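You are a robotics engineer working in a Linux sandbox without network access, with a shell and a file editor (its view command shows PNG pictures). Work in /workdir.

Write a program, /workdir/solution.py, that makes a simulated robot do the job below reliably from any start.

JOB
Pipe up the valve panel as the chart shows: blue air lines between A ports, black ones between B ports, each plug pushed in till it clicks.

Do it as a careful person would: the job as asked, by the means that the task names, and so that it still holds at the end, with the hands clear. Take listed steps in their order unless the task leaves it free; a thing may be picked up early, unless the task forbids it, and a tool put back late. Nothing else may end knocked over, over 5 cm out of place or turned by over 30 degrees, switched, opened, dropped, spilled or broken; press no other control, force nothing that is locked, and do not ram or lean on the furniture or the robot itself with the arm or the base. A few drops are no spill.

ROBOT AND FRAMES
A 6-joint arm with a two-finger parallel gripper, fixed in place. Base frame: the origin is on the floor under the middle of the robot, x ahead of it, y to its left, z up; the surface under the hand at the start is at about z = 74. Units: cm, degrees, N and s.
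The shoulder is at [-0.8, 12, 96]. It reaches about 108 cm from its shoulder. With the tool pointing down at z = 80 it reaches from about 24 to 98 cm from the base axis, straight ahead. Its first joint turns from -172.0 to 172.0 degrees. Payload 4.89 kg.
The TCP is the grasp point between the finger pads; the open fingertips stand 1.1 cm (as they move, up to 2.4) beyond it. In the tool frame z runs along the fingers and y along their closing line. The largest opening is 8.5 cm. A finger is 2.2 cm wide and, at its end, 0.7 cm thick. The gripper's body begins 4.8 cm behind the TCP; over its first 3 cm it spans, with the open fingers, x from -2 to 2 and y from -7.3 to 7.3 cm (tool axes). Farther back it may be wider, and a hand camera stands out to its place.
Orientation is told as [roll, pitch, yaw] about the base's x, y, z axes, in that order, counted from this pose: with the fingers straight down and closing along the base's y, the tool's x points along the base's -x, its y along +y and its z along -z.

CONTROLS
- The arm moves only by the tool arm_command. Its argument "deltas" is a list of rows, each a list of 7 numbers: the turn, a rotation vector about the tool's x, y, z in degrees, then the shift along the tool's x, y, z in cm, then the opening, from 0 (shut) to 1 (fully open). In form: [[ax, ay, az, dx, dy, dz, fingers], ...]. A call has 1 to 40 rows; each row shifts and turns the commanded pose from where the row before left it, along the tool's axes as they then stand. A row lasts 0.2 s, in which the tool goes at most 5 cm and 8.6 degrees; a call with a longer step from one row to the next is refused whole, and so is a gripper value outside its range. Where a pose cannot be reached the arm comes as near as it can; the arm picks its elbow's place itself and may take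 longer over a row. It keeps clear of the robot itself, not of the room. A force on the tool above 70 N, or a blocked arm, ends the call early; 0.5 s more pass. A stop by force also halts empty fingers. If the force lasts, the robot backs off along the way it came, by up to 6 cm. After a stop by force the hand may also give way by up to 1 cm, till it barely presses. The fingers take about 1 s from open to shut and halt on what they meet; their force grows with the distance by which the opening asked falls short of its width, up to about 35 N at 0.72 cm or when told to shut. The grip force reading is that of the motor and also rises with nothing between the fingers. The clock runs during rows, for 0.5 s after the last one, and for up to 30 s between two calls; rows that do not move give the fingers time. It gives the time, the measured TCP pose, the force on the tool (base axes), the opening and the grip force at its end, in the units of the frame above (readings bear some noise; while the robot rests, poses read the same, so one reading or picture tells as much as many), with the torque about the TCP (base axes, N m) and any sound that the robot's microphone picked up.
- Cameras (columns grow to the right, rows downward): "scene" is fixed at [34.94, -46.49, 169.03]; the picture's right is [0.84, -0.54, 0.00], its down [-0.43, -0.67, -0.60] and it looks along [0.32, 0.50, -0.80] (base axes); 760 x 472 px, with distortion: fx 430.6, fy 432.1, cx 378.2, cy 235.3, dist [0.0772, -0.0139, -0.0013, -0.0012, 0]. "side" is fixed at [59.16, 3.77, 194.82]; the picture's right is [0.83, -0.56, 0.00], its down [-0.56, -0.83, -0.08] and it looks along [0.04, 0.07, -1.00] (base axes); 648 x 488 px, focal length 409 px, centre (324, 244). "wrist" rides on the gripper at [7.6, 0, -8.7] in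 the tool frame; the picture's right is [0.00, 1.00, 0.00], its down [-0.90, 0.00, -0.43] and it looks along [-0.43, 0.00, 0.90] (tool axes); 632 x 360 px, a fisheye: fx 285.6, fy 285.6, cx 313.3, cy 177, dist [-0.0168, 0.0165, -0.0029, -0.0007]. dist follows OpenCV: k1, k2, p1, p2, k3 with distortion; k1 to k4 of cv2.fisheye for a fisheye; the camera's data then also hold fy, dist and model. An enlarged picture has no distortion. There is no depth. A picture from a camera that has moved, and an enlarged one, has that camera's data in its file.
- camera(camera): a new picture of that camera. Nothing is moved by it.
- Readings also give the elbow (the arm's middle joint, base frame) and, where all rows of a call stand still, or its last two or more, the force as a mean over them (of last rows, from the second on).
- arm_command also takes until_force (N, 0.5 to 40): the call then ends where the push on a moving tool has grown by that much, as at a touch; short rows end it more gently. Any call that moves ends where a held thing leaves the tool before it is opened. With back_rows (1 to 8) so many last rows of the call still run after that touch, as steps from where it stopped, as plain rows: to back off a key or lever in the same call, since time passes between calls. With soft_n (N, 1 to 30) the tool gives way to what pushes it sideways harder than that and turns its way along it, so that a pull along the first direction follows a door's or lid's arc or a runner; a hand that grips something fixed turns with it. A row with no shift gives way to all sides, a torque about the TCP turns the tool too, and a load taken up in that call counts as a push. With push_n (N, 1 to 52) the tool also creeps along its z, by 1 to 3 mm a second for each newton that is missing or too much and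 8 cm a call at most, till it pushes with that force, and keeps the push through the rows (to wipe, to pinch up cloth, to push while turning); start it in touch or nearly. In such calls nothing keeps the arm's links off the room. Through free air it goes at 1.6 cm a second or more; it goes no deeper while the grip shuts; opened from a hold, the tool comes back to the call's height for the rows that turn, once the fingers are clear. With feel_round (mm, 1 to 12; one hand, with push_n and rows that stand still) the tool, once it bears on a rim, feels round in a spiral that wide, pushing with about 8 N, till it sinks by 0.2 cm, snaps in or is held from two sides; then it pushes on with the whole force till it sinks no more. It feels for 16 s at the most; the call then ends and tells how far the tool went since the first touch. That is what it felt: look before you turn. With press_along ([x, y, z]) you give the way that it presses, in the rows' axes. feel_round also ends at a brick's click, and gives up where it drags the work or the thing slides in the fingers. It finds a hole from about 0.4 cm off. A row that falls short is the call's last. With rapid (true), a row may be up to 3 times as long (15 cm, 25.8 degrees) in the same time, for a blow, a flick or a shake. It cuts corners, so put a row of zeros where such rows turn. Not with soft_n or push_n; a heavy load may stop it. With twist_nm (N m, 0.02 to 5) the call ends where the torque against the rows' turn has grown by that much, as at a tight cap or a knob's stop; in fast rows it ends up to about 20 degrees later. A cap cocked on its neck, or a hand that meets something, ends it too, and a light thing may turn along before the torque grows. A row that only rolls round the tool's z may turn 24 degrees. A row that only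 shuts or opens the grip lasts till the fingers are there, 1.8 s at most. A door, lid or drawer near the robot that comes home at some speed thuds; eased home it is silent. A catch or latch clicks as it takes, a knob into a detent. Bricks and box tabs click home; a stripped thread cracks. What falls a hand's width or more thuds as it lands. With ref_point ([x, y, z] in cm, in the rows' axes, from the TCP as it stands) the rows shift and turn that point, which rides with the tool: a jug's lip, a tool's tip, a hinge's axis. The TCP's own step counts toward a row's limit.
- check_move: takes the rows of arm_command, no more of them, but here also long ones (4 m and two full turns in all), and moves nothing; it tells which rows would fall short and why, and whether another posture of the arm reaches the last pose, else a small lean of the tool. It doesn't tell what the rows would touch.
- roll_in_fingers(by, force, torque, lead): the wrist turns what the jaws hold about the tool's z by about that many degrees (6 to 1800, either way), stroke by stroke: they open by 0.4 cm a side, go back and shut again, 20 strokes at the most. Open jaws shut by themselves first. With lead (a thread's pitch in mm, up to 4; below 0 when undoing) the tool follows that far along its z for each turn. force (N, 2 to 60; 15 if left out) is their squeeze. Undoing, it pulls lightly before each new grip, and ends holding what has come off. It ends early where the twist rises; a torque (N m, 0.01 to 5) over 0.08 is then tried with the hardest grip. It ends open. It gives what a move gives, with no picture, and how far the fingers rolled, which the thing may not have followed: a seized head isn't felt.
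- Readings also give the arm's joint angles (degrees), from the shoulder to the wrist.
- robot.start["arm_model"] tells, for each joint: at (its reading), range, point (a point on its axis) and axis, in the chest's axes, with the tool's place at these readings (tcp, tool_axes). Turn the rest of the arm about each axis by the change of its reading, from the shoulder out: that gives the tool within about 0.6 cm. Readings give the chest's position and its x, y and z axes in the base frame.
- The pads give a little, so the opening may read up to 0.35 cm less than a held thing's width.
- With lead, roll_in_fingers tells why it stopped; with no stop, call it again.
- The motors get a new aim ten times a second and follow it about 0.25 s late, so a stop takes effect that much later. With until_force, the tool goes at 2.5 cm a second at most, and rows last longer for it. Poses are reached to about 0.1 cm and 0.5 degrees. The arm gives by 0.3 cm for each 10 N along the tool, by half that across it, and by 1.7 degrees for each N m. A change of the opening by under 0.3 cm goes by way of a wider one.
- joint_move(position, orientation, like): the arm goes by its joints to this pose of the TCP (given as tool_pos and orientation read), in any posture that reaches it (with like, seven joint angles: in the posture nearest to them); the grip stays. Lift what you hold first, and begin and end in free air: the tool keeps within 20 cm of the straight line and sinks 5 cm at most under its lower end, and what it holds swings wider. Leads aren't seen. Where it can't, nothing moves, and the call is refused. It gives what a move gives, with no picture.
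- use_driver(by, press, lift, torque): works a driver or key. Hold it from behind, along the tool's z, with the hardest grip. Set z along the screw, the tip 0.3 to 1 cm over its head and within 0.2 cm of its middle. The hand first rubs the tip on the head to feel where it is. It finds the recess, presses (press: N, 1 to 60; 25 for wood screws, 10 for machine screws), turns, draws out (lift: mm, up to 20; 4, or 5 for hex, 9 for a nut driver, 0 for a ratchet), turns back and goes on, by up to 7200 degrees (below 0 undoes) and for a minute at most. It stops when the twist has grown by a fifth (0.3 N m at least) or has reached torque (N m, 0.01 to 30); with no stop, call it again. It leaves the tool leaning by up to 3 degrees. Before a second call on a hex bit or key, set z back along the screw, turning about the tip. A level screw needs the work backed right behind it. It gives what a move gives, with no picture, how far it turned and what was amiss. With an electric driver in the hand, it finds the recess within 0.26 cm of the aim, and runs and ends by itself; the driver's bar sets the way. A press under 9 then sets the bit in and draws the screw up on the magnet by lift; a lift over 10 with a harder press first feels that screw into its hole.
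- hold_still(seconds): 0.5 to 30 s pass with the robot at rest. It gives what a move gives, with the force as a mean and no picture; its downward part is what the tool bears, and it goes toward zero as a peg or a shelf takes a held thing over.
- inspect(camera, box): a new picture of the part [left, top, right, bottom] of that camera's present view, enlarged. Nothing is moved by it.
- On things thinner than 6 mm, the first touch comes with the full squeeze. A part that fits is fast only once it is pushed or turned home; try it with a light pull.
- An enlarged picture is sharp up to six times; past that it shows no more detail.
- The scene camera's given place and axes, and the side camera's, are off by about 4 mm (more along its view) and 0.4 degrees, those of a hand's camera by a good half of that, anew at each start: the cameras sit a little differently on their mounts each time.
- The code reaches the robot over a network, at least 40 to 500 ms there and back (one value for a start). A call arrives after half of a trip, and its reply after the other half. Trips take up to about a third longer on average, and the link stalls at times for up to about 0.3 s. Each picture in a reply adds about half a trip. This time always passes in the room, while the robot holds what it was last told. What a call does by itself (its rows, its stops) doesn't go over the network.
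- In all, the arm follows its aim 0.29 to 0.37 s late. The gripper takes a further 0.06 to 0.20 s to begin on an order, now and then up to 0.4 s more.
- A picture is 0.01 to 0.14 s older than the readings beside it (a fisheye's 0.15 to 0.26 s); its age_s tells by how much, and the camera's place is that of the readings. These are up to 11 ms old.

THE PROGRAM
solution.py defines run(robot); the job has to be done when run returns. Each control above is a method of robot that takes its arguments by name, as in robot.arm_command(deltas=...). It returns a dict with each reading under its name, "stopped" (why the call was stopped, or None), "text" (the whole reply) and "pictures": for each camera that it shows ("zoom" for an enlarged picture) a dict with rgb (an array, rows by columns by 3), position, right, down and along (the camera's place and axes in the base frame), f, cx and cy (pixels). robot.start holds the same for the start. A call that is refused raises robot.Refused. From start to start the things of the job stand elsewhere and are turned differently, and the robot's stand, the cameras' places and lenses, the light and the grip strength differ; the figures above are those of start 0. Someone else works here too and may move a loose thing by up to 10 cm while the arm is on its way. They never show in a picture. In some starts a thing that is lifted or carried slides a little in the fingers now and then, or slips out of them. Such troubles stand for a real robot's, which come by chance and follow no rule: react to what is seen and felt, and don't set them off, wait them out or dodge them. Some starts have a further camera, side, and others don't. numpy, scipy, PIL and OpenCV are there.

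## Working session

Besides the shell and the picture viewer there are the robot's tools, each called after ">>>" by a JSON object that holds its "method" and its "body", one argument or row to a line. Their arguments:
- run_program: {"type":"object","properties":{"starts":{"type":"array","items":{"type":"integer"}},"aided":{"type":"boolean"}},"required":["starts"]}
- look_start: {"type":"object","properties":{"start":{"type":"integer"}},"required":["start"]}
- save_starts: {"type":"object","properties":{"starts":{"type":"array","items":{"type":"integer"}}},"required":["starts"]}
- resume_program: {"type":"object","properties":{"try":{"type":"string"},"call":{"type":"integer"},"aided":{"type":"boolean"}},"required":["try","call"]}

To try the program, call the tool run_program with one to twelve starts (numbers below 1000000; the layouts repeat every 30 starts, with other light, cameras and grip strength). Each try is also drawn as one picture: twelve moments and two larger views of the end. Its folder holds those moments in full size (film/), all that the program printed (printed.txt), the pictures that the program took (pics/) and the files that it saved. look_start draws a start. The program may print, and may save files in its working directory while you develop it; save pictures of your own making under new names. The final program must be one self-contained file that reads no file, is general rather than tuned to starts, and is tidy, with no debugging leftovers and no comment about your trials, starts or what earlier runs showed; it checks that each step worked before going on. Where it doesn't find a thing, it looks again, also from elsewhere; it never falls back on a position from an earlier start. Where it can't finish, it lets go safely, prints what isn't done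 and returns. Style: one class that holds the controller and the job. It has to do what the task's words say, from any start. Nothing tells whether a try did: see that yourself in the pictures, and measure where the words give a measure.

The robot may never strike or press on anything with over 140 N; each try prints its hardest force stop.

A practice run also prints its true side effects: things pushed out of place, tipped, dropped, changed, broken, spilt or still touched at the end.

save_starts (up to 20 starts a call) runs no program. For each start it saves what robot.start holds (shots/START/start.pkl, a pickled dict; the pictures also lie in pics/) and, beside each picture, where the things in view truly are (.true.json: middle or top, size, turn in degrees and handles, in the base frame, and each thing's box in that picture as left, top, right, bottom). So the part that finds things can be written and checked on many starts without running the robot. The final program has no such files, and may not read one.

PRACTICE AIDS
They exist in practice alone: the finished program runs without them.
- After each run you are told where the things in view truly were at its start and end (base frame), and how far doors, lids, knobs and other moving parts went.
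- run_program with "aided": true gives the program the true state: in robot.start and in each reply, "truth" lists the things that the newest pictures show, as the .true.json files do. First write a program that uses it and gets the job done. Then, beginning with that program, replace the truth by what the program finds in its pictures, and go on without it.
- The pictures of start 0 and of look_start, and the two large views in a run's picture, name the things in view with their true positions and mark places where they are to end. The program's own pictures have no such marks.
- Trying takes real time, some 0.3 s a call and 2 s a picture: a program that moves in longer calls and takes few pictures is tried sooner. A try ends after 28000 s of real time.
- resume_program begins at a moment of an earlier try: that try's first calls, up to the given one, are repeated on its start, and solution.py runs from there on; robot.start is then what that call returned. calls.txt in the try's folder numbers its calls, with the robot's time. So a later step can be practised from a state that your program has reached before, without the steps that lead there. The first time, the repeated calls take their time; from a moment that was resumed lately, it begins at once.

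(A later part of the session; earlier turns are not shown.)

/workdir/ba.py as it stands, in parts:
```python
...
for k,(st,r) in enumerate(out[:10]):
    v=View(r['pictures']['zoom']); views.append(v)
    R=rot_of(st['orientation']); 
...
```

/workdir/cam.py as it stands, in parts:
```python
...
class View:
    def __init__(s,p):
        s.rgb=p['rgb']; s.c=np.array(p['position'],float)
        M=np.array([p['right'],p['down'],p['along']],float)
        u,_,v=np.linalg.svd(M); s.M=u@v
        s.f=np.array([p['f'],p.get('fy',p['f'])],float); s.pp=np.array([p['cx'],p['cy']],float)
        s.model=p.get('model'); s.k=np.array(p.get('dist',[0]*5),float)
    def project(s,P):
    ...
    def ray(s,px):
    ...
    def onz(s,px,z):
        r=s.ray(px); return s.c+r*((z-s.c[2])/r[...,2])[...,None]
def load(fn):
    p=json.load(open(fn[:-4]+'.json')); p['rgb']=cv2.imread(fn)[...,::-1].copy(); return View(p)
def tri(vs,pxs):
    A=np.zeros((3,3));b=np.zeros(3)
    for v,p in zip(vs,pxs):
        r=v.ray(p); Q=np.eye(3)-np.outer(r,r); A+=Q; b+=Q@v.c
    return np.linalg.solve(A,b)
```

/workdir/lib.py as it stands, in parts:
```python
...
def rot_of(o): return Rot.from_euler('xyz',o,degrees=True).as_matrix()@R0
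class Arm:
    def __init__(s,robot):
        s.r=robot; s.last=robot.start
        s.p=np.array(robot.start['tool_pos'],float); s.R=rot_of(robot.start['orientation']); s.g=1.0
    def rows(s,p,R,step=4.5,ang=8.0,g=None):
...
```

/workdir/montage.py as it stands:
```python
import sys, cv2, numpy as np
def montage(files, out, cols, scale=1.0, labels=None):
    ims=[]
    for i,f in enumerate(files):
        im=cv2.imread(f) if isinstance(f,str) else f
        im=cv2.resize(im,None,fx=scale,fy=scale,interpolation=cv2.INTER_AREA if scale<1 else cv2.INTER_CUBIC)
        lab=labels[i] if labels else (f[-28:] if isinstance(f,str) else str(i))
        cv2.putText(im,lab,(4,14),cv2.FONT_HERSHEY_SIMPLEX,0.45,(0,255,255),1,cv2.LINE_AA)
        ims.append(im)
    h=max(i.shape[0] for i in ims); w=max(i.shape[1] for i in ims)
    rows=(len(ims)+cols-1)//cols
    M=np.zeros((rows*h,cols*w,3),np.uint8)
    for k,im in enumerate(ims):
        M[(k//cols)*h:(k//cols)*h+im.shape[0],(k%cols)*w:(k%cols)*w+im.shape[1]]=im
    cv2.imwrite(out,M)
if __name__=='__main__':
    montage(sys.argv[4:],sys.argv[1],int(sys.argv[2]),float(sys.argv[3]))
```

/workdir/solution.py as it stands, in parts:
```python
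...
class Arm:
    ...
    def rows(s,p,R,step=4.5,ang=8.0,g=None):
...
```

>>> {"method": "run_program", "body": {
  "starts": [0]
}}

```text
start 0: the program ran to its end; ended at 42 s after 29 calls; force stops 0; side effects: none; picture: runs/008_start0/film.png
truly, at the start (base frame, cm): blue air line middle [56.8, 63.8, 74.2]; blue air plug middle [70.8, 58.5, 74.6], turned -116.0 degrees; blue air plug middle [63.4, 58.2, 74.6], turned -116.0 degrees; black air line middle [66.7, 47.2, 74.2]; black air plug middle [80.7, 52.5, 74.6], turned -75.0 degrees; black air plug middle [75.4, 47.4, 74.6], turned -75.0 degrees; blue air line middle [78.9, 42.5, 74.2]; blue air plug middle [93.7, 45.1, 74.6], turned -85.0 degrees; blue air plug middle [87.5, 41.1, 74.6], turned -85.0 degrees; black air line middle [71.5, -18.8, 74.2]; black air plug middle [85.9, -22.6, 74.6], turned -124.0 degrees; black air plug middle [78.5, -22.0, 74.6], turned -124.0 degrees; blue air line middle [69.5, -27.0, 74.2]; blue air plug middle [84.5, -27.3, 74.6], turned -97.0 degrees; blue air plug middle [77.6, -30.1, 74.6], turned -97.0 degrees; black air line middle [61.0, -34.2, 74.2]
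truly, at the end (base frame, cm): blue air line middle [56.8, 63.8, 74.2]; blue air plug middle [70.8, 58.5, 74.6], turned -116.0 degrees; blue air plug middle [63.4, 58.2, 74.6], turned -116.0 degrees; black air line middle [66.7, 47.2, 74.2]; black air plug middle [80.7, 52.5, 74.6], turned -75.0 degrees; black air plug middle [75.4, 47.4, 74.6], turned -75.0 degrees; blue air line middle [78.9, 42.5, 74.2]; blue air plug middle [93.7, 45.1, 74.6], turned -85.0 degrees; blue air plug middle [87.5, 41.1, 74.6], turned -85.0 degrees; black air line middle [71.5, -18.8, 74.2]; black air plug middle [85.9, -22.6, 74.6], turned -124.0 degrees; black air plug middle [78.5, -22.0, 74.6], turned -124.0 degrees; blue air line middle [69.5, -27.0, 74.2]; blue air plug middle [84.5, -27.3, 74.6], turned -97.0 degrees; blue air plug middle [77.6, -30.1, 74.6], turned -97.0 degrees; black air line middle [61.0, -34.2, 74.2]
```

```bash
cd /workdir; P=runs/008_start0/pics; python3 montage.py tmp/m.png 3 1 $(ls $P/*.png | tail -n +4)
```

```text
(no output)
```

View /workdir/tmp/m.png

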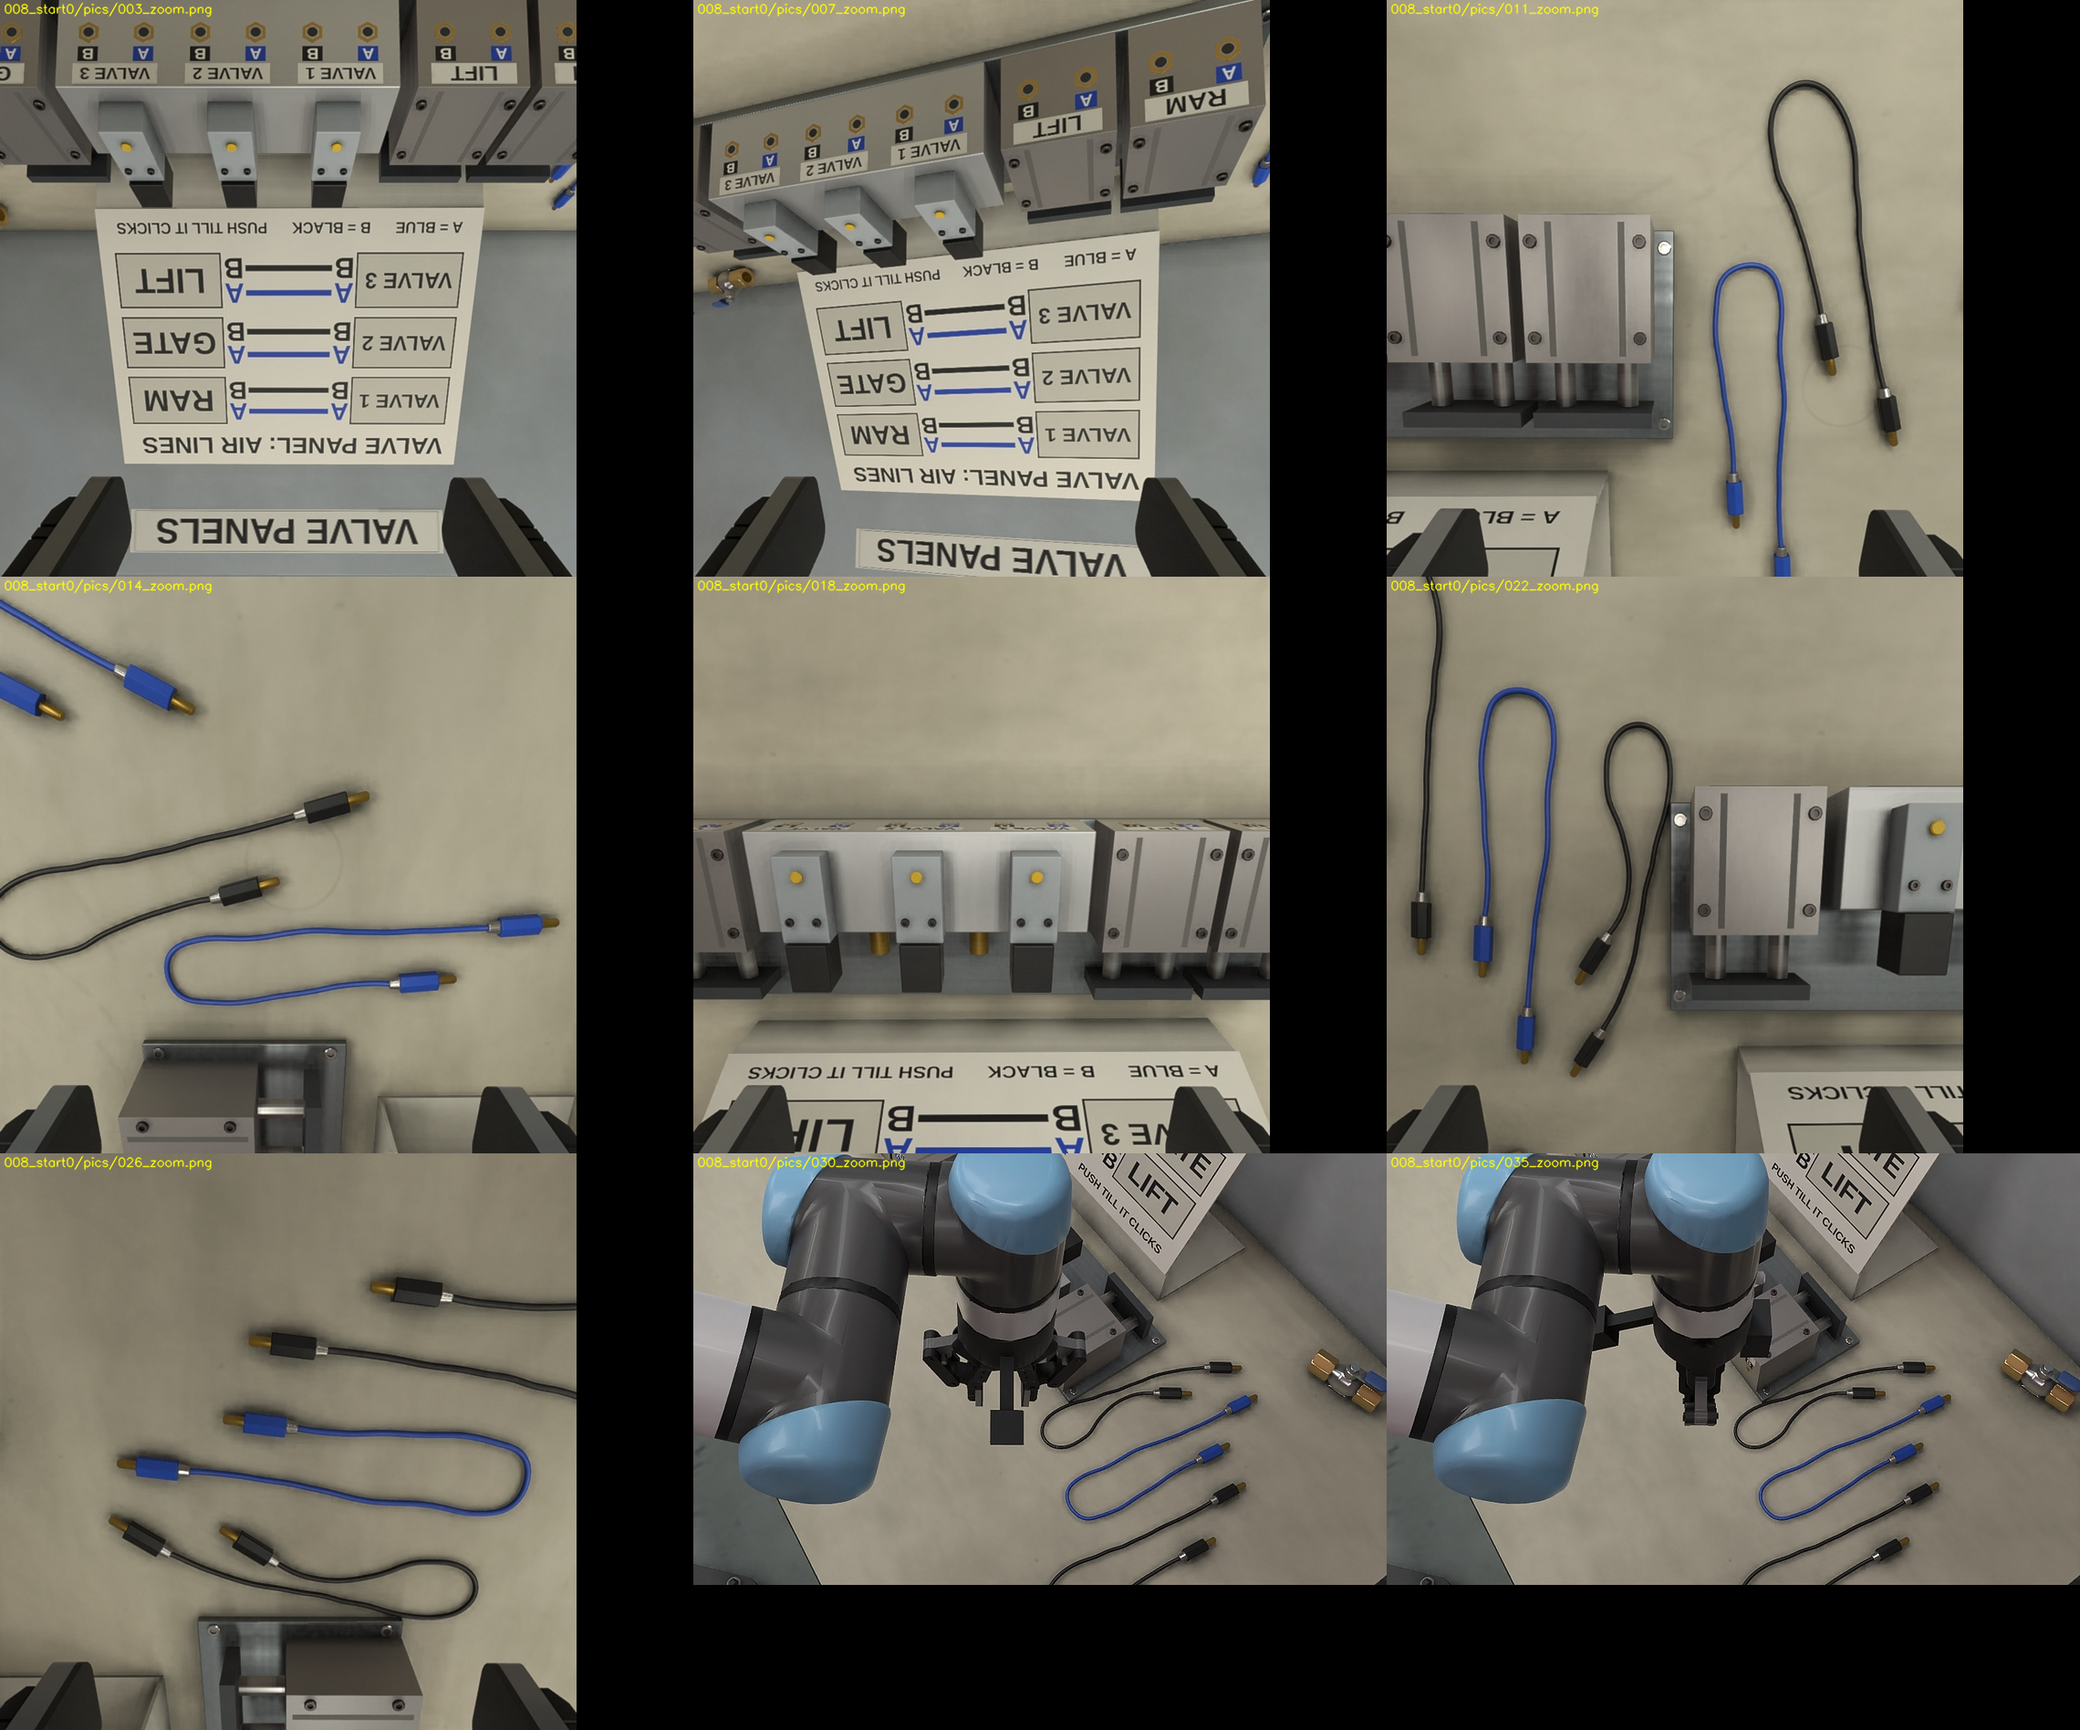

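```bash
cd /workdir; cat > t4.py <<'E'
from cam import *
from scipy.spatial.transform import Rotation as Rot
import glob
np.set_printoptions(precision=2,suppress=True)
def cal(v):
    dR=Rot.from_rotvec(np.radians([-0.05,-0.168,0.229])).as_matrix()
    v.c=v.c+v.M.T@np.array([-0.09,0.092,0.129]); v.M=dR@v.M; return v
fs=sorted(glob.glob('runs/008_start0/pics/*zoom.png')); V=[load(f) for f in fs]; V=[cal(v) for v in V[:7]]+V[7:]
O=np.array([67.55,9.965,0])
def loc(p):
    c=int(p[0]//700); r=int(p[1]//582); return V[r*3+c],np.array([p[0]-700*c,p[1]-582*r])/0.921
def T(n,*ps):
    l=[loc(p) for p in ps]; print(n,tri([a for a,b in l],[b for a,b in l])-O)
def Z(n,p,z):
    v,px=loc(p); print(n,v.onz(px,z)-O)
T('chart',(96,211),(806,276));T('chart',(489,210),(1170,232));T('chart',(126,468),(850,494));T('chart',(458,468),(1165,506))
T('plate',(1690,233),(144,1049));T('plate',(1690,442),(349,1049)); Z('plate',(1690,233),74.5);Z('plate',(1690,442),74.5);Z('plate',(1686,1020),74.5)
T('ram',(1667,217),(120,1127));T('ram',(1668,366),(261,1127))
T('btn',(127,148),(803,885));T('btn',(233,148),(925,885));T('btn',(340,148),(1047,885));T('coil',(243,209),(931,1001));T('sol',(233,133),(926,864)); Z('solw',(899,864),85.3);Z('solw',(953,864),85.3)
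T('endpl',(1668,431),(320,1135));Z('chartbase',(1623,477),74.2);Z('chartbase',(1755,1056),74.2)
T('manif',(56,88),(749,840));T('manif',(404,88),(1106,840)); Z('manifback',(1000,941),82)
Z('tableback',(50,233),74);Z('tableback',(550,233),74)
Z('chartbase back',(1255,1263),74.1); Z('valve',(1358,1392),75.5)
# hand
from lib import rot_of
import pickle
out=pickle.load(open('runs/008_start0/out.pkl','rb'))
for pts in [[(1016,1441),(1622,1345)],[(1016,1458),(1612,1363)]]:
    ps=[];A=np.zeros((3,3));b=np.zeros(3)
    for k,p in zip((7,8),pts):
        v,px=loc(p); R=rot_of(out[k][0]['orientation']); r=R.T@v.ray(px); c=R.T@(v.c-out[k][0]['tool_pos']); Q=np.eye(3)-np.outer(r,r);A+=Q;b+=Q@c
    print('cam',np.linalg.solve(A,b))
for p in [(1788,1314),(1788,1340),(1786,1369),(1760,1369),(1772,1308)]:
    v,px=loc(p); R=rot_of(out[8][0]['orientation']); r=R.T@v.ray(px); c=R.T@(v.c-out[8][0]['tool_pos']); print('box',[c+r*(y-c[1])/r[1] for y in (-2,2)])
for p in [(932,1350),(1098,1350),(940,1385),(1094,1385)]:
    v,px=loc(p); R=rot_of(out[7][0]['orientation']); r=R.T@v.ray(px); c=R.T@(v.c-out[7][0]['tool_pos']); print('knuckle',c+r*(0-c[0])/r[0])
# face
Y,Zz=np.meshgrid(np.arange(26,8,-0.02),np.arange(83,73.5,-0.02))
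v=cal(load('runs/004_start0/pics/003_zoom.png')); px=v.project(np.stack([0*Y,Y,Zz],-1)+O).astype(np.float32); im=cv2.remap(v.rgb[...,::-1],px[...,0],px[...,1],cv2.INTER_CUBIC)
for i in range(0,900,50): cv2.line(im,(i,0),(i,15),(0,0,255),1); cv2.putText(im,str(26-i//50),(i,28),0,0.4,(0,0,255))
for i in range(0,475,50): cv2.line(im,(0,i),(15,i),(0,0,255),1); cv2.putText(im,str(83-i//50),(15,i+4),0,0.4,(0,0,255))
cv2.imwrite('tmp/m.png',im)
E
python3 t4.py
```

```text
chart [ 17.99 -20.79  80.64]
chart [17.38 21.08 80.55]
chart [ 29.3  -20.75 108.44]
chart [ 28.24  21.21 108.3 ]
plate [ 0.14 26.23 74.2 ]
plate [15.1  26.33 74.44]
plate [ 0.15 26.24 74.5 ]
plate [15.08 26.33 74.5 ]
plate [ 15.15 -26.13  74.5 ]
ram [ 0.22 24.88 81.63]
ram [ 8.75 24.88 81.59]
btn [  2.53 -11.88  84.19]
btn [ 2.53 -4.18 84.16]
btn [ 2.54  3.55 84.13]
coil [10.48 -4.19 84.39]
sol [ 1.27 -4.06 83.94]
solw [ 1.03 -5.51 85.3 ]
solw [ 1.03 -2.26 85.3 ]
endpl [12.44 24.92 82.48]
chartbase [17.98 21.16 74.2 ]
chartbase [ 18.12 -20.77  74.2 ]
manif [  0.15 -15.91  81.59]
manif [ 0.17  7.59 81.5 ]
manifback [ 6.93  0.69 82.  ]
tableback [ 36.38 -35.72  74.  ]
tableback [35.81 38.55 74.  ]
chartbase back [ 33.18 -20.48  74.1 ]
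valve [ 29.5  -41.45  75.5 ]
cam [ 7.6   0.2  -9.74]
cam [ 8.3  -0.04 -7.66]
box [array([ -4.47,  -2.  , -18.14]), array([ -5.33,   2.  , -11.62])]
box [array([ -4.8 ,  -2.  , -14.57]), array([-5.71,  2.  , -7.59])]
box [array([ -5.07,  -2.  , -10.15]), array([-6.  ,  2.  , -2.61])]
box [array([ -3.09,  -2.  , -10.13]), array([-3.77,  2.  , -2.58])]
box [array([ -3.31,  -2.  , -18.9 ]), array([ -4.02,   2.  , -12.48])]
knuckle [ 0.    6.65 -9.55]
knuckle [ 0.   -6.38 -9.65]
knuckle [ 0.    6.28 -3.56]
knuckle [ 0.   -6.66 -3.66]
```

View /workdir/tmp/m.png

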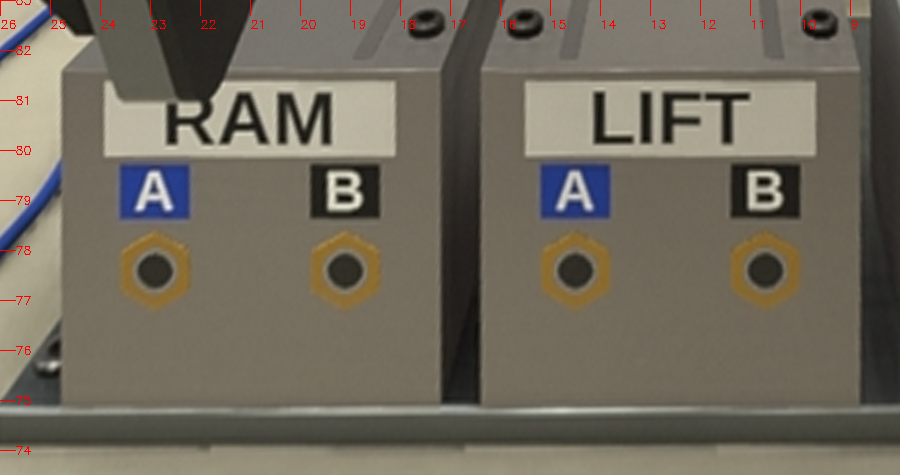

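```bash
cd /workdir; df -h . | tail -1; mkdir -p src; cat > src/a_head.py <<'E'
"""Pipes up the valve panel: finds it, reads the chart, then plugs in line after line.

All planning is done in the panel's frame: the origin lies on the floor under the middle of the
row of ports, x points into the panel, y to the left and z up. Lengths are in cm, angles in degrees.
A hand pose is (x, y, z, yaw, pitch); at pitch 0 the fingers point down, below 0 they lean ahead.
"""
from types import SimpleNamespace

import cv2
import numpy as np
from scipy import ndimage
from scipy.optimize import least_squares
from scipy.spatial.transform import Rotation

BENCH = 74.0
FINGERS_DOWN = np.diag([-1.0, 1.0, -1.0])

# The panel: six blocks, each with an A port and, to its right, a B port.
PORT_Y = np.array([22.9, 19.1, 14.5, 10.7, 5.4, 1.6, -2.3, -6.1, -10.0, -13.8, -19.1, -22.9])
PORT_Z = BENCH + 3.6
LETTER_Z = BENCH + 5.17
PORTS = np.stack([0 * PORT_Y, PORT_Y, 0 * PORT_Y + PORT_Z], 1)


def attitude(yaw, pitch=0.0):
    """The tool's axes (columns) for a hand pose."""
    return Rotation.from_euler("yz", [pitch, yaw], degrees=True).as_matrix() @ FINGERS_DOWN


def heading(angle):
    return np.array([np.cos(np.radians(angle)), np.sin(np.radians(angle))])


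def wrapped(angle):
    return (angle + 180.0) % 360.0 - 180.0


def project(view, points):
    """Pixels of points, in a fisheye or an enlarged (pinhole) picture."""
    q = (np.asarray(points, float) - view.eye) @ view.axes.T
    if view.dist is None:
        return q[..., :2] / np.maximum(q[..., 2:], 1e-6) * view.f + view.centre
    radius = np.linalg.norm(q[..., :2], axis=-1, keepdims=True) + 1e-9
    angle = np.arctan2(radius, q[..., 2:])
    bent = angle * np.polyval([*view.dist[::-1], 1.0], angle ** 2)
    return q[..., :2] * bent / radius * view.f + view.centre


def rays(view, pixels):
    """Unit directions of pixels."""
    flat = (np.asarray(pixels, float) - view.centre) / view.f
    radius = np.linalg.norm(flat, axis=-1, keepdims=True) + 1e-9
    angle = np.arctan(radius) if view.dist is None else radius
    if view.dist is not None:
        for _ in range(6):
            angle = radius / np.polyval([*view.dist[::-1], 1.0], angle ** 2)
    return np.concatenate([flat * np.sin(angle) / radius, np.cos(angle)], -1) @ view.axes


def on_plane(view, pixels, axis, value):
    """Where pixels lie if one coordinate is known."""
    ray = rays(view, pixels)
    return view.eye + ray * ((value - view.eye[axis]) / ray[..., axis])[..., None]


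def sample(view, points):
    """The picture's colours at a grid of points; 0 outside the picture."""
    pixels = project(view, points).astype(np.float32)
    return cv2.remap(view.rgb, pixels[..., 0], pixels[..., 1], cv2.INTER_LINEAR).astype(np.float32)


def grid(centre, across, down, width, height, step):
    """Points of a flat patch, in rows and columns."""
    u = np.linspace(-width / 2, width / 2, int(round(width / step)) + 1)
    v = np.linspace(-height / 2, height / 2, int(round(height / step)) + 1)
    return np.asarray(centre) + u[None, :, None] * np.asarray(across) + v[:, None, None] * np.asarray(down)


def blueness(rgb):
    """Above 0 for blue, below 0 for brass, whatever the brightness."""
    level = np.log(rgb.astype(np.float32) + 10.0)
    return level[..., 2] - (level[..., 0] + level[..., 1]) / 2


def ramp(value, zero, one):
    return np.clip((value - zero) / (one - zero), 0.0, 1.0)


class Stuck(Exception):
    pass


class Piper:
    def __init__(self, robot):
        self.robot = robot
        self.reading = robot.start
        self.origin = np.zeros(3)            # the panel's frame in the base frame
        self.turn = 0.0
        self.camera_error = np.zeros(6)      # shift and turn of the hand camera, in its own axes
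        self.mount = None                    # the hand camera's given place and axes in the tool frame
        self.opening = 1.0
        self.aim = self.measured()           # the commanded position and axes
        self.yaw = 0.0                       # the commanded yaw, counted on past half turns
        self.heard = []

    # ---------------------------------------------------------------- frames and motion

    def frame(self):
        return Rotation.from_euler("z", self.turn, degrees=True).as_matrix()

    def set_frame(self, origin, turn):
        position, axes = self.frame() @ self.aim[0] + self.origin, self.frame() @ self.aim[1]
        self.yaw += wrapped(self.turn - turn)
        self.origin, self.turn = np.asarray(origin, float), turn
        self.aim = self.frame().T @ (position - self.origin), self.frame().T @ axes

    def measured(self):
        axes = Rotation.from_euler("xyz", self.reading["orientation"], degrees=True).as_matrix() @ FINGERS_DOWN
        return self.frame().T @ (np.array(self.reading["tool_pos"]) - self.origin), self.frame().T @ axes

    def pose(self):
        """The commanded pose as (x, y, z, yaw, pitch)."""
        position, axes = self.aim
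        yaw = np.degrees(np.arctan2(-axes[0, 1], axes[1, 1]))
        pitch = np.degrees(np.arctan2(axes[2, 0], -axes[2, 2]))
        return np.array([*position, self.yaw + wrapped(yaw - self.yaw), pitch])

    def force(self):
        return self.frame().T @ np.array(self.reading.get("mean force", self.reading["force"]))

    def steps(self, poses, speed):
        """Rows that lead through poses, each with the commanded pose and yaw after it."""
        position, axes = self.aim
        last, steps = self.pose(), []
        for pose in np.array(poses, float):
            change = pose - last
            count = int(np.ceil(max(np.linalg.norm(change[:3]) / speed, np.linalg.norm(change[3:]) / 7.5, 1)))
            for between in np.linspace(last, pose, count + 1)[1:]:
                new_axes = attitude(*between[3:])
                turn = Rotation.from_matrix(axes.T @ new_axes).as_rotvec(degrees=True)
                row = [*turn, *(axes.T @ (between[:3] - position)), self.opening]
                position, axes = between[:3], new_axes
                steps.append(([float(v) for v in row], (position, axes), between[3]))
            last = pose
        return steps

    def move(self, *poses, speed=4.5, rest=0, **options):
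        """Goes through poses at speed cm a row, then rests some rows. False if it ended early."""
        steps = self.steps(poses, speed)
        steps += [([0.0] * 6 + [self.opening], *steps[-1][1:])] * rest
        for first in range(0, len(steps), 40):
            part = steps[first:first + 40]
            self.reading = self.robot.arm_command(deltas=[step[0] for step in part], **options)
            if self.reading.get("heard"):
                self.heard.append(self.reading["heard"])
            position, axes = self.measured()
            off = Rotation.from_matrix(part[-1][1][1].T @ axes).magnitude()
            if self.reading["stopped"] or np.linalg.norm(position - part[-1][1][0]) > 1.5 or off > 0.06:
                nearest = min(part, key=lambda step: np.linalg.norm(step[1][0] - position)
                              + 10 * np.linalg.norm(step[1][1] - axes))
                straight = np.linalg.norm(nearest[1][1] - axes) < 0.04
                self.aim, self.yaw = (position, nearest[1][1] if straight else axes), nearest[2]
                return False
            self.aim, self.yaw = part[-1][1:]
        return True

    def grip(self, width):
        self.opening = float(width / 8.5)
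        self.move(self.pose(), rest=1)

    # ---------------------------------------------------------------- the hand camera

    def view_of(self, picture, error=None):
        """A picture with its camera in the panel's frame, corrected for the error of its mount."""
        error = self.camera_error if error is None else error
        u, _, v = np.linalg.svd(np.array([picture["right"], picture["down"], picture["along"]], float))
        axes = u @ v @ self.frame()
        eye = self.frame().T @ (np.asarray(picture["position"]) - self.origin) + error[:3] @ axes
        return SimpleNamespace(
            rgb=np.ascontiguousarray(picture["rgb"]), picture=picture, eye=eye,
            axes=Rotation.from_rotvec(error[3:], degrees=True).as_matrix() @ axes,
            f=np.array([picture["f"], picture.get("fy", picture["f"])]),
            centre=np.array([picture["cx"], picture["cy"]]),
            dist=np.array(picture["dist"]) if picture.get("model") == "fisheye" else None,
            tool=self.measured(), width=self.reading["gripper_width"])

    def look(self, box=None):
        if box is None:
            return self.view_of(self.robot.camera(camera="wrist")["pictures"]["wrist"])
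        return self.view_of(self.robot.inspect(camera="wrist", box=list(box))["pictures"]["zoom"])

    # ---------------------------------------------------------------- finding the panel

    @staticmethod
    def match_panel(view):
        """The panel's place and turn from its row of blue A labels and brass ports, or None."""
        tint = blueness(cv2.GaussianBlur(view.rgb, (0, 0), 0.7))
        tint -= ndimage.median_filter(tint[::3, ::3], 9).repeat(3, 0).repeat(3, 1)[:tint.shape[0], :tint.shape[1]]
        _, _, stats, centres = cv2.connectedComponentsWithStats(
            cv2.dilate((tint > 0.25).astype(np.uint8), np.ones((3, 3), np.uint8)))
        spots = on_plane(view, centres[1:][stats[1:, 4] < 500], 2, LETTER_Z)[:, :2]
        spots = spots[np.linalg.norm(spots - view.eye[:2], axis=1) < 90]
        labels, best = PORT_Y[::2], (0.0, None)
        for left in spots:
            for right in spots:
                span = np.linalg.norm(left - right)
                along = (left - right) / max(span, 1e-6)
                inward = np.array([along[1], -along[0]])
                if inward @ (left - view.eye[:2]) < 5:
                    continue
                for i, j in zip(*np.nonzero(np.abs(labels[:, None] - labels - span) < 0.08 * span)):
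                    scale = span / (labels[i] - labels[j])
                    middle = left - along * labels[i] * scale
                    ports = middle + PORT_Y[:, None] * along * scale
                    gaps = np.linalg.norm(ports[::2, None] - spots, axis=2).min(1)
                    if np.sum(gaps < 1.0) < 4:
                        continue
                    pixels = project(view, np.c_[ports, PORTS[:, 2]])
                    brass = ndimage.map_coordinates(ndimage.minimum_filter(tint, 5), pixels.T[::-1], order=1)
                    score = ramp(gaps, 1.5, 0.5).sum() + ramp(brass, -0.05, -0.15).sum() / 2
                    if score > best[0]:
                        best = score, (middle, np.degrees(np.arctan2(inward[1], inward[0])))
        return best

    def find_panel(self):
        """Looks round the bench until the panel shows, and takes its frame."""
        hub = np.array(self.robot.start["arm_model"]["point"][0][:2])
        self.move([*self.aim[0][:2], max(self.aim[0][2], 104.0), 0, 0])
        for pitch in (-15, -30):
            for bearing in (0, 35, -35, 65, -65):
                self.move([*(hub + 36 * heading(bearing)), BENCH + 28, bearing, pitch], rest=2)
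                score, found = self.match_panel(self.look())
                print('match', bearing, pitch, score, found)
                if score > 9.5:
                    self.set_frame([*found[0], 0.0], found[1])
                    return
        raise Stuck("the valve panel was not found")

    @staticmethod
    def find_port(view, index, reach):
        """The pixel of an empty port's middle, sought within reach of where it should be, or None."""
        step = 0.04
        offsets = grid((0, 0), (1, 0), (0, 1), 1.76, 1.76, step)
        hexagon = np.max([np.abs(offsets @ heading(a)) for a in (0, 60, 120)], 0)
        radius = np.linalg.norm(offsets, axis=-1)
        ring = (ramp(hexagon, 0.70, 0.66) * ramp(hexagon, 0.43, 0.47)).astype(np.float32)
        hole = ramp(radius, 0.37, 0.33).astype(np.float32)
        points = grid(PORTS[index], (0, -1, 0), (0, 0, -1), 1.76 + 2 * reach, 1.76 + 2 * reach, step)
        patch = sample(view, points)
        light = np.log(patch.mean(-1) + 10)
        fit = np.minimum(cv2.matchTemplate(-blueness(patch), ring, cv2.TM_CCOEFF_NORMED),
                         cv2.matchTemplate(-light, hole, cv2.TM_CCOEFF_NORMED))
        row, column = np.unravel_index(np.argmax(fit), fit.shape)
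        if fit[row, column] < 0.7:
            return None
        window = np.s_[row:row + len(hole), column:column + len(hole)]
        light, points = light[window], points[window]
        dark, pale = np.median(light[radius < 0.2]), np.median(light[(radius > 0.42) & (radius < 0.6)])
        weight = ramp(light, 0.3 * dark + 0.7 * pale, 0.7 * dark + 0.3 * pale) * (radius < 0.5)
        return project(view, np.tensordot(weight, points, 2) / weight.sum())

    def adjust(self, views, reach):
        """Fits the panel's frame and the camera's mount to the ports seen in views."""
        sights = []
        for view in views:
            view = self.view_of(view.picture)
            pixels = [self.find_port(view, index, reach) for index in range(len(PORTS))]
            seen = [index for index, pixel in enumerate(pixels) if pixel is not None]
            if seen:
                sights.append((view.picture, PORTS[seen], np.array([pixels[index] for index in seen])))
        if not sights:
            return 0, np.inf

        def misfit(values):
            turn = Rotation.from_euler("z", values[3], degrees=True).as_matrix()
            parts = []
            for picture, ports, pixels in sights:
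                view, ports = self.view_of(picture, values[4:]), ports @ turn.T + values[:3]
                distance = np.linalg.norm(ports - view.eye, axis=1, keepdims=True)
                parts.append(((project(view, ports) - pixels) / view.f * distance / 0.03).ravel())
            return np.concatenate(parts + [values[:3] / 3, values[4:7] / 0.25, values[7:] / 0.3])

        fit = least_squares(misfit, np.r_[np.zeros(4), self.camera_error], loss="soft_l1")
        self.camera_error = fit.x[4:]
        self.set_frame(self.origin + self.frame() @ fit.x[:3], self.turn + fit.x[3])
        return sum(len(sight[1]) for sight in sights), 0.03 * np.median(np.abs(fit.fun[:-9]))

    def calibrate(self):
        """Looks at the ports from several sides, to fix the panel and the camera's mount exactly."""
        views = []
        for y in (13, -13):
            self.move([-14, y, BENCH + 17, 0, -32], rest=2)
            views.append(self.look((190, 10, 440, 230)))
        print(self.adjust(views, 1.6), self.origin, self.turn)
        for pose in ([-9, -10, BENCH + 10, 35, -25], [-6, 0, BENCH + 9, 0, -45], [-9, 10, BENCH + 10, -35, -25],
                     [-6, 3.5, BENCH + 7, 0, 0]):
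            self.move(pose, rest=2)
            views.append(self.look((200, 70, 430, 300)))
        count, misfit = self.adjust(views, 0.6)
        print(count, misfit, self.origin, self.turn, self.camera_error)
        return count >= 18 and misfit < 0.04
E
cat > src/dev_rec.py <<'E'


class Recorder:
    def __init__(self, robot):
        self._r = robot; self.start = robot.start; self.Refused = robot.Refused; self.log = [('start', {}, self._strip(robot.start))]
    def _strip(self, r):
        r = dict(r)
        r['pictures'] = {k: {**v, 'rgb': cv2.imencode('.png', np.ascontiguousarray(v['rgb']))[1]} for k, v in r.get('pictures', {}).items()}
        return r
    def __getattr__(self, n):
        def call(**k):
            r = getattr(self._r, n)(**k); self.log.append((n, k, self._strip(r))); return r
        return call
    def save(self):
        import pickle; pickle.dump(self.log, open('log.pkl', 'wb'))
E
cat > src/dev_survey.py <<'E'


def run(robot):
    np.set_printoptions(precision=2, suppress=True)
    rec = Recorder(robot)
    try:
        p = Piper(rec)
        p.find_panel(); p.calibrate()
        p.move([-12, 0, 100, 0, 0], [-15, 0, 106, 0, -62], rest=2); p.look((170, 10, 460, 230))
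        for pose in ([-14, 44, 110, 0, 5], [6, 44, 106, 0, -3], [-12, 15, 110, 0, 8], [-12, -15, 110, 0, 8], [-14, -44, 110, 0, 5], [6, -44, 106, 0, -3]):
            ok = p.move(pose, rest=2)
            if not ok: print(pose, p.reading['text'])
            p.look((190, 0, 440, 220))
    finally:
        rec.save()
E
cat src/a_head.py src/dev_rec.py src/dev_survey.py > solution.py
```

```text
/dev/vda        252G  1.7G   80G   2% /
```

>>> {"method": "run_program", "body": {
  "starts": [1,6,21]
}}

```text
start 1: the program ran to its end; ended at 44 s after 29 calls; force stops 0; side effects: none; picture: runs/009_start1/film.png
truly, at the start (base frame, cm): blue air line middle [64.8, 47.2, 74.2]; blue air plug middle [79.5, 50.1, 74.6], turned -83.0 degrees; blue air plug middle [73.4, 45.9, 74.6], turned -83.0 degrees; black air line middle [51.0, 43.4, 74.2]; black air plug middle [65.8, 41.3, 74.6], turned -102.0 degrees; black air plug middle [58.6, 39.5, 74.6], turned -104.0 degrees; blue air line middle [61.3, 29.6, 74.2]; blue air plug middle [75.2, 35.3, 74.6], turned -73.0 degrees; blue air plug middle [70.0, 30.1, 74.6], turned -73.0 degrees; black air line middle [76.0, -18.5, 77.9]; black air plug middle [87.8, -20.4, 74.6], turned -88.0 degrees; black air plug middle [81.4, -24.2, 74.6], turned -88.0 degrees; blue air line middle [61.2, -35.8, 74.2]; blue air plug middle [76.2, -37.0, 74.6], turned -100.0 degrees; blue air plug middle [69.2, -39.3, 74.6], turned -100.0 degrees; black air line middle [66.0, -41.2, 74.2]
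truly, at the end (base frame, cm): blue air line middle [64.8, 47.2, 74.2]; blue air plug middle [79.5, 50.1, 74.6], turned -83.0 degrees; blue air plug middle [73.4, 45.9, 74.6], turned -83.0 degrees; black air line middle [51.0, 43.4, 74.2]; black air plug middle [65.8, 41.3, 74.6], turned -102.0 degrees; black air plug middle [58.6, 39.5, 74.6], turned -104.0 degrees; blue air line middle [61.3, 29.6, 74.2]; blue air plug middle [75.2, 35.3, 74.6], turned -73.0 degrees; blue air plug middle [70.0, 30.1, 74.6], turned -73.0 degrees; black air line middle [76.0, -18.5, 77.9]; black air plug middle [87.8, -20.4, 74.6], turned -88.0 degrees; black air plug middle [81.4, -24.2, 74.6], turned -88.0 degrees; blue air line middle [61.2, -35.8, 74.2]; blue air plug middle [76.2, -37.0, 74.6], turned -100.0 degrees; blue air plug middle [69.2, -39.3, 74.6], turned -100.0 degrees; black air line middle [66.0, -41.2, 74.2]
match 0 -15 12.0 (array([62.12, -0.39]), np.float64(0.06354241383165013))
(13, np.float64(0.0022077021870900407)) [62.47 -0.08 -0.27] 0.06568236913581608
30 0.0023392122758112625 [62.38 -0.03 -0.11] 0.05362777688007517 [ 0.03  0.19 -0.16 -0.19 -0.23  0.04]

start 6: the program ran to its end; ended at 44 s after 31 calls; force stops 0; side effects: none; picture: runs/009_start6/film.png
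truly, at the start (base frame, cm): blue air line middle [7.0, 74.4, 74.2]; blue air plug middle [19.7, 82.3, 74.6], turned -63.0 degrees; blue air plug middle [15.5, 76.3, 74.6], turned -63.0 degrees; black air line middle [12.4, 65.3, 74.2]; black air plug middle [23.3, 75.5, 74.6], turned -52.0 degrees; black air plug middle [20.3, 68.8, 74.6], turned -53.0 degrees; blue air line middle [27.0, 62.9, 74.2]; blue air plug middle [35.7, 75.1, 74.6], turned -41.0 degrees; blue air plug middle [34.1, 67.9, 74.6], turned -41.0 degrees; black air line middle [72.9, 26.6, 74.2]; black air plug middle [78.9, 40.3, 74.6], turned -39.0 degrees; black air plug middle [77.5, 33.1, 74.6], turned -39.0 degrees; blue air line middle [78.6, 12.7, 74.2]; blue air plug middle [79.9, 27.6, 74.6], turned -10.0 degrees; blue air plug middle [82.1, 20.5, 74.6], turned -7.0 degrees; black air line middle [70.8, 4.2, 74.4]
truly, at the end (base frame, cm): blue air line middle [7.0, 74.4, 74.2]; blue air plug middle [19.7, 82.3, 74.6], turned -63.0 degrees; blue air plug middle [15.5, 76.3, 74.6], turned -63.0 degrees; black air line middle [12.4, 65.3, 74.2]; black air plug middle [23.3, 75.5, 74.6], turned -52.0 degrees; black air plug middle [20.3, 68.8, 74.6], turned -53.0 degrees; blue air line middle [27.0, 62.9, 74.2]; blue air plug middle [35.7, 75.1, 74.6], turned -41.0 degrees; blue air plug middle [34.1, 67.9, 74.6], turned -41.0 degrees; black air line middle [72.9, 26.6, 74.2]; black air plug middle [78.9, 40.3, 74.6], turned -39.0 degrees; black air plug middle [77.5, 33.1, 74.6], turned -39.0 degrees; blue air line middle [78.6, 12.7, 74.2]; blue air plug middle [79.9, 27.6, 74.6], turned -10.0 degrees; blue air plug middle [82.1, 20.5, 74.6], turned -7.0 degrees; black air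 line middle [70.8, 4.2, 74.4]
match 0 -15 9.226551055908203 (array([44.22, 36.96]), np.float64(44.67379247718273))
match 35 -15 12.0 (array([44.36, 37.01]), np.float64(44.84567174401164))
(13, np.float64(0.0008900435621352287)) [44.32 36.98  0.  ] 44.99280850298221
30 0.0037251869345658237 [44.19 37.16 -0.09] 44.99617536022415 [ 0.18  0.04  0.09 -0.21 -0.04  0.13]
[-14, 44, 110, 0, 5] time: 31.2
tool_pos: [28.12, 32.44, 106.5]
orientation: [0.2, -46.9, 44.7]
force: [0.4, -0.3, 0.6]
torque: [-0.01, 0.0, 0.01]
gripper_width: 8.52
grasp_force: 0.0
joint angles: [27.0, -38.0, 0.0, 148.3, 155.8, 77.0, -12.3]
elbow: [-17.46, -11.08, 129.44]
out of reach, approached as far as the arm can: row 2 (row 2: the arm would meet the robot's body; short by 0.7 cm and 1.0 degrees)
joints allow a turn about the tool's z of: [180.0, -160.0]
chest position: [0.01, 0.0, 96.0]
chest axes: [[1.0, 0.0001, 0.0], [-0.0001, 1.0, 0.0], [0.0, 0.0, 1.0]]
[6, 44, 106, 0, -3] time: 32.8
tool_pos: [28.11, 32.44, 106.49]
orientation: [0.2, -46.9, 44.7]
force: [-0.4, -1.2, -0.3]
torque: [-0.01, -0.03, 0.01]
gripper_width: 8.52
grasp_force: 0.1
joint angles: [27.0, -38.0, 0.0, 148.3, 155.8, 77.0, -12.3]
elbow: [-17.46, -11.08, 129.44]
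out of reach, approached as far as the arm can: row 1 (row 1: the arm would meet the robot's body; short by 4.2 cm and 4.0 degrees)
joints allow a turn about the tool's z of: [180.0, -160.0]
chest position: [0.01, 0.0, 96.0]
chest axes: [[1.0, 0.0, 0.0], [0.0, 1.0, 0.0], [0.0, 0.0, 1.0]]
[-12, 15, 110, 0, 8] time: 34.3
tool_pos: [28.11, 32.44, 106.49]
orientation: [0.2, -46.9, 44.7]
force: [0.4, -0.3, -0.9]
torque: [0.0, 0.01, -0.01]
gripper_width: 8.52
grasp_force: 0.1
joint angles: [27.0, -38.0, 0.0, 148.3, 155.8, 77.0, -12.3]
elbow: [-17.46, -11.08, 129.44]
out of reach, approached as far as the arm can: row 1 (row 1: the arm would meet the robot's body; short by 1.0 cm and 7.0 degrees)
joints allow a turn about the tool's z of: [180.0, -160.0]
chest position: [0.01, 0.0, 96.0]
chest axes: [[1.0, 0.0, 0.0], [0.0, 1.0, 0.0], [0.0, 0.0, 1.0]]

start 21: the program ran to its end; ended at 49 s after 29 calls; force stops 0; side effects: none; picture: runs/009_start21/film.png
truly, at the start (base frame, cm): blue air line middle [81.1, 5.0, 74.2]; blue air plug middle [86.8, -8.8, 74.6], turned -163.0 degrees; blue air plug middle [81.6, -3.6, 74.6], turned -163.0 degrees; black air line middle [68.9, -4.4, 74.2]; black air plug middle [78.7, -15.6, 74.6], turned -144.0 degrees; black air plug middle [72.1, -12.4, 74.6], turned -144.0 degrees; blue air line middle [63.3, -14.8, 74.2]; blue air plug middle [76.1, -22.6, 74.6], turned -126.0 degrees; blue air plug middle [68.8, -21.5, 74.6], turned -127.0 degrees; black air line middle [27.4, -61.6, 74.2]; black air plug middle [36.7, -73.3, 74.6], turned -147.0 degrees; black air plug middle [30.3, -69.6, 74.6], turned -146.0 degrees; blue air line middle [25.4, -74.2, 74.5]; blue air plug middle [39.3, -78.2, 74.6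], turned -115.0 degrees; blue air plug middle [33.3, -78.8, 74.7], turned -114.0 degrees; black air line middle [25.7, -74.8, 74.3]
truly, at the end (base frame, cm): blue air line middle [81.1, 5.0, 74.2]; blue air plug middle [86.8, -8.8, 74.6], turned -163.0 degrees; blue air plug middle [81.6, -3.6, 74.6], turned -163.0 degrees; black air line middle [68.9, -4.4, 74.2]; black air plug middle [78.7, -15.6, 74.6], turned -144.0 degrees; black air plug middle [72.1, -12.4, 74.6], turned -144.0 degrees; blue air line middle [63.3, -14.8, 74.2]; blue air plug middle [76.1, -22.6, 74.6], turned -126.0 degrees; blue air plug middle [68.8, -21.5, 74.6], turned -127.0 degrees; black air line middle [27.4, -61.6, 74.2]; black air plug middle [36.7, -73.3, 74.6], turned -147.0 degrees; black air plug middle [30.3, -69.6, 74.6], turned -146.0 degrees; blue air line middle [25.4, -74.2, 74.5]; blue air plug middle [39.3, -78.2, 74.6], turned -115.0 degrees; blue air plug middle [33.3, -78.8, 74.7], turned -114.0 degrees; black air line middle [25.7, -74.8, 74.3]
match 0 -15 10.0 (array([ 48.15, -41.32]), np.float64(-44.78403591155296))
(13, np.float64(0.0048143857539160615)) [ 47.72 -41.01   0.21] -45.02603649605816
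30 0.008350716687031507 [ 47.67 -40.77  -0.11] -45.020169843296124 [ 0.12 -0.42  0.05  0.06 -0.06 -0.15]
```

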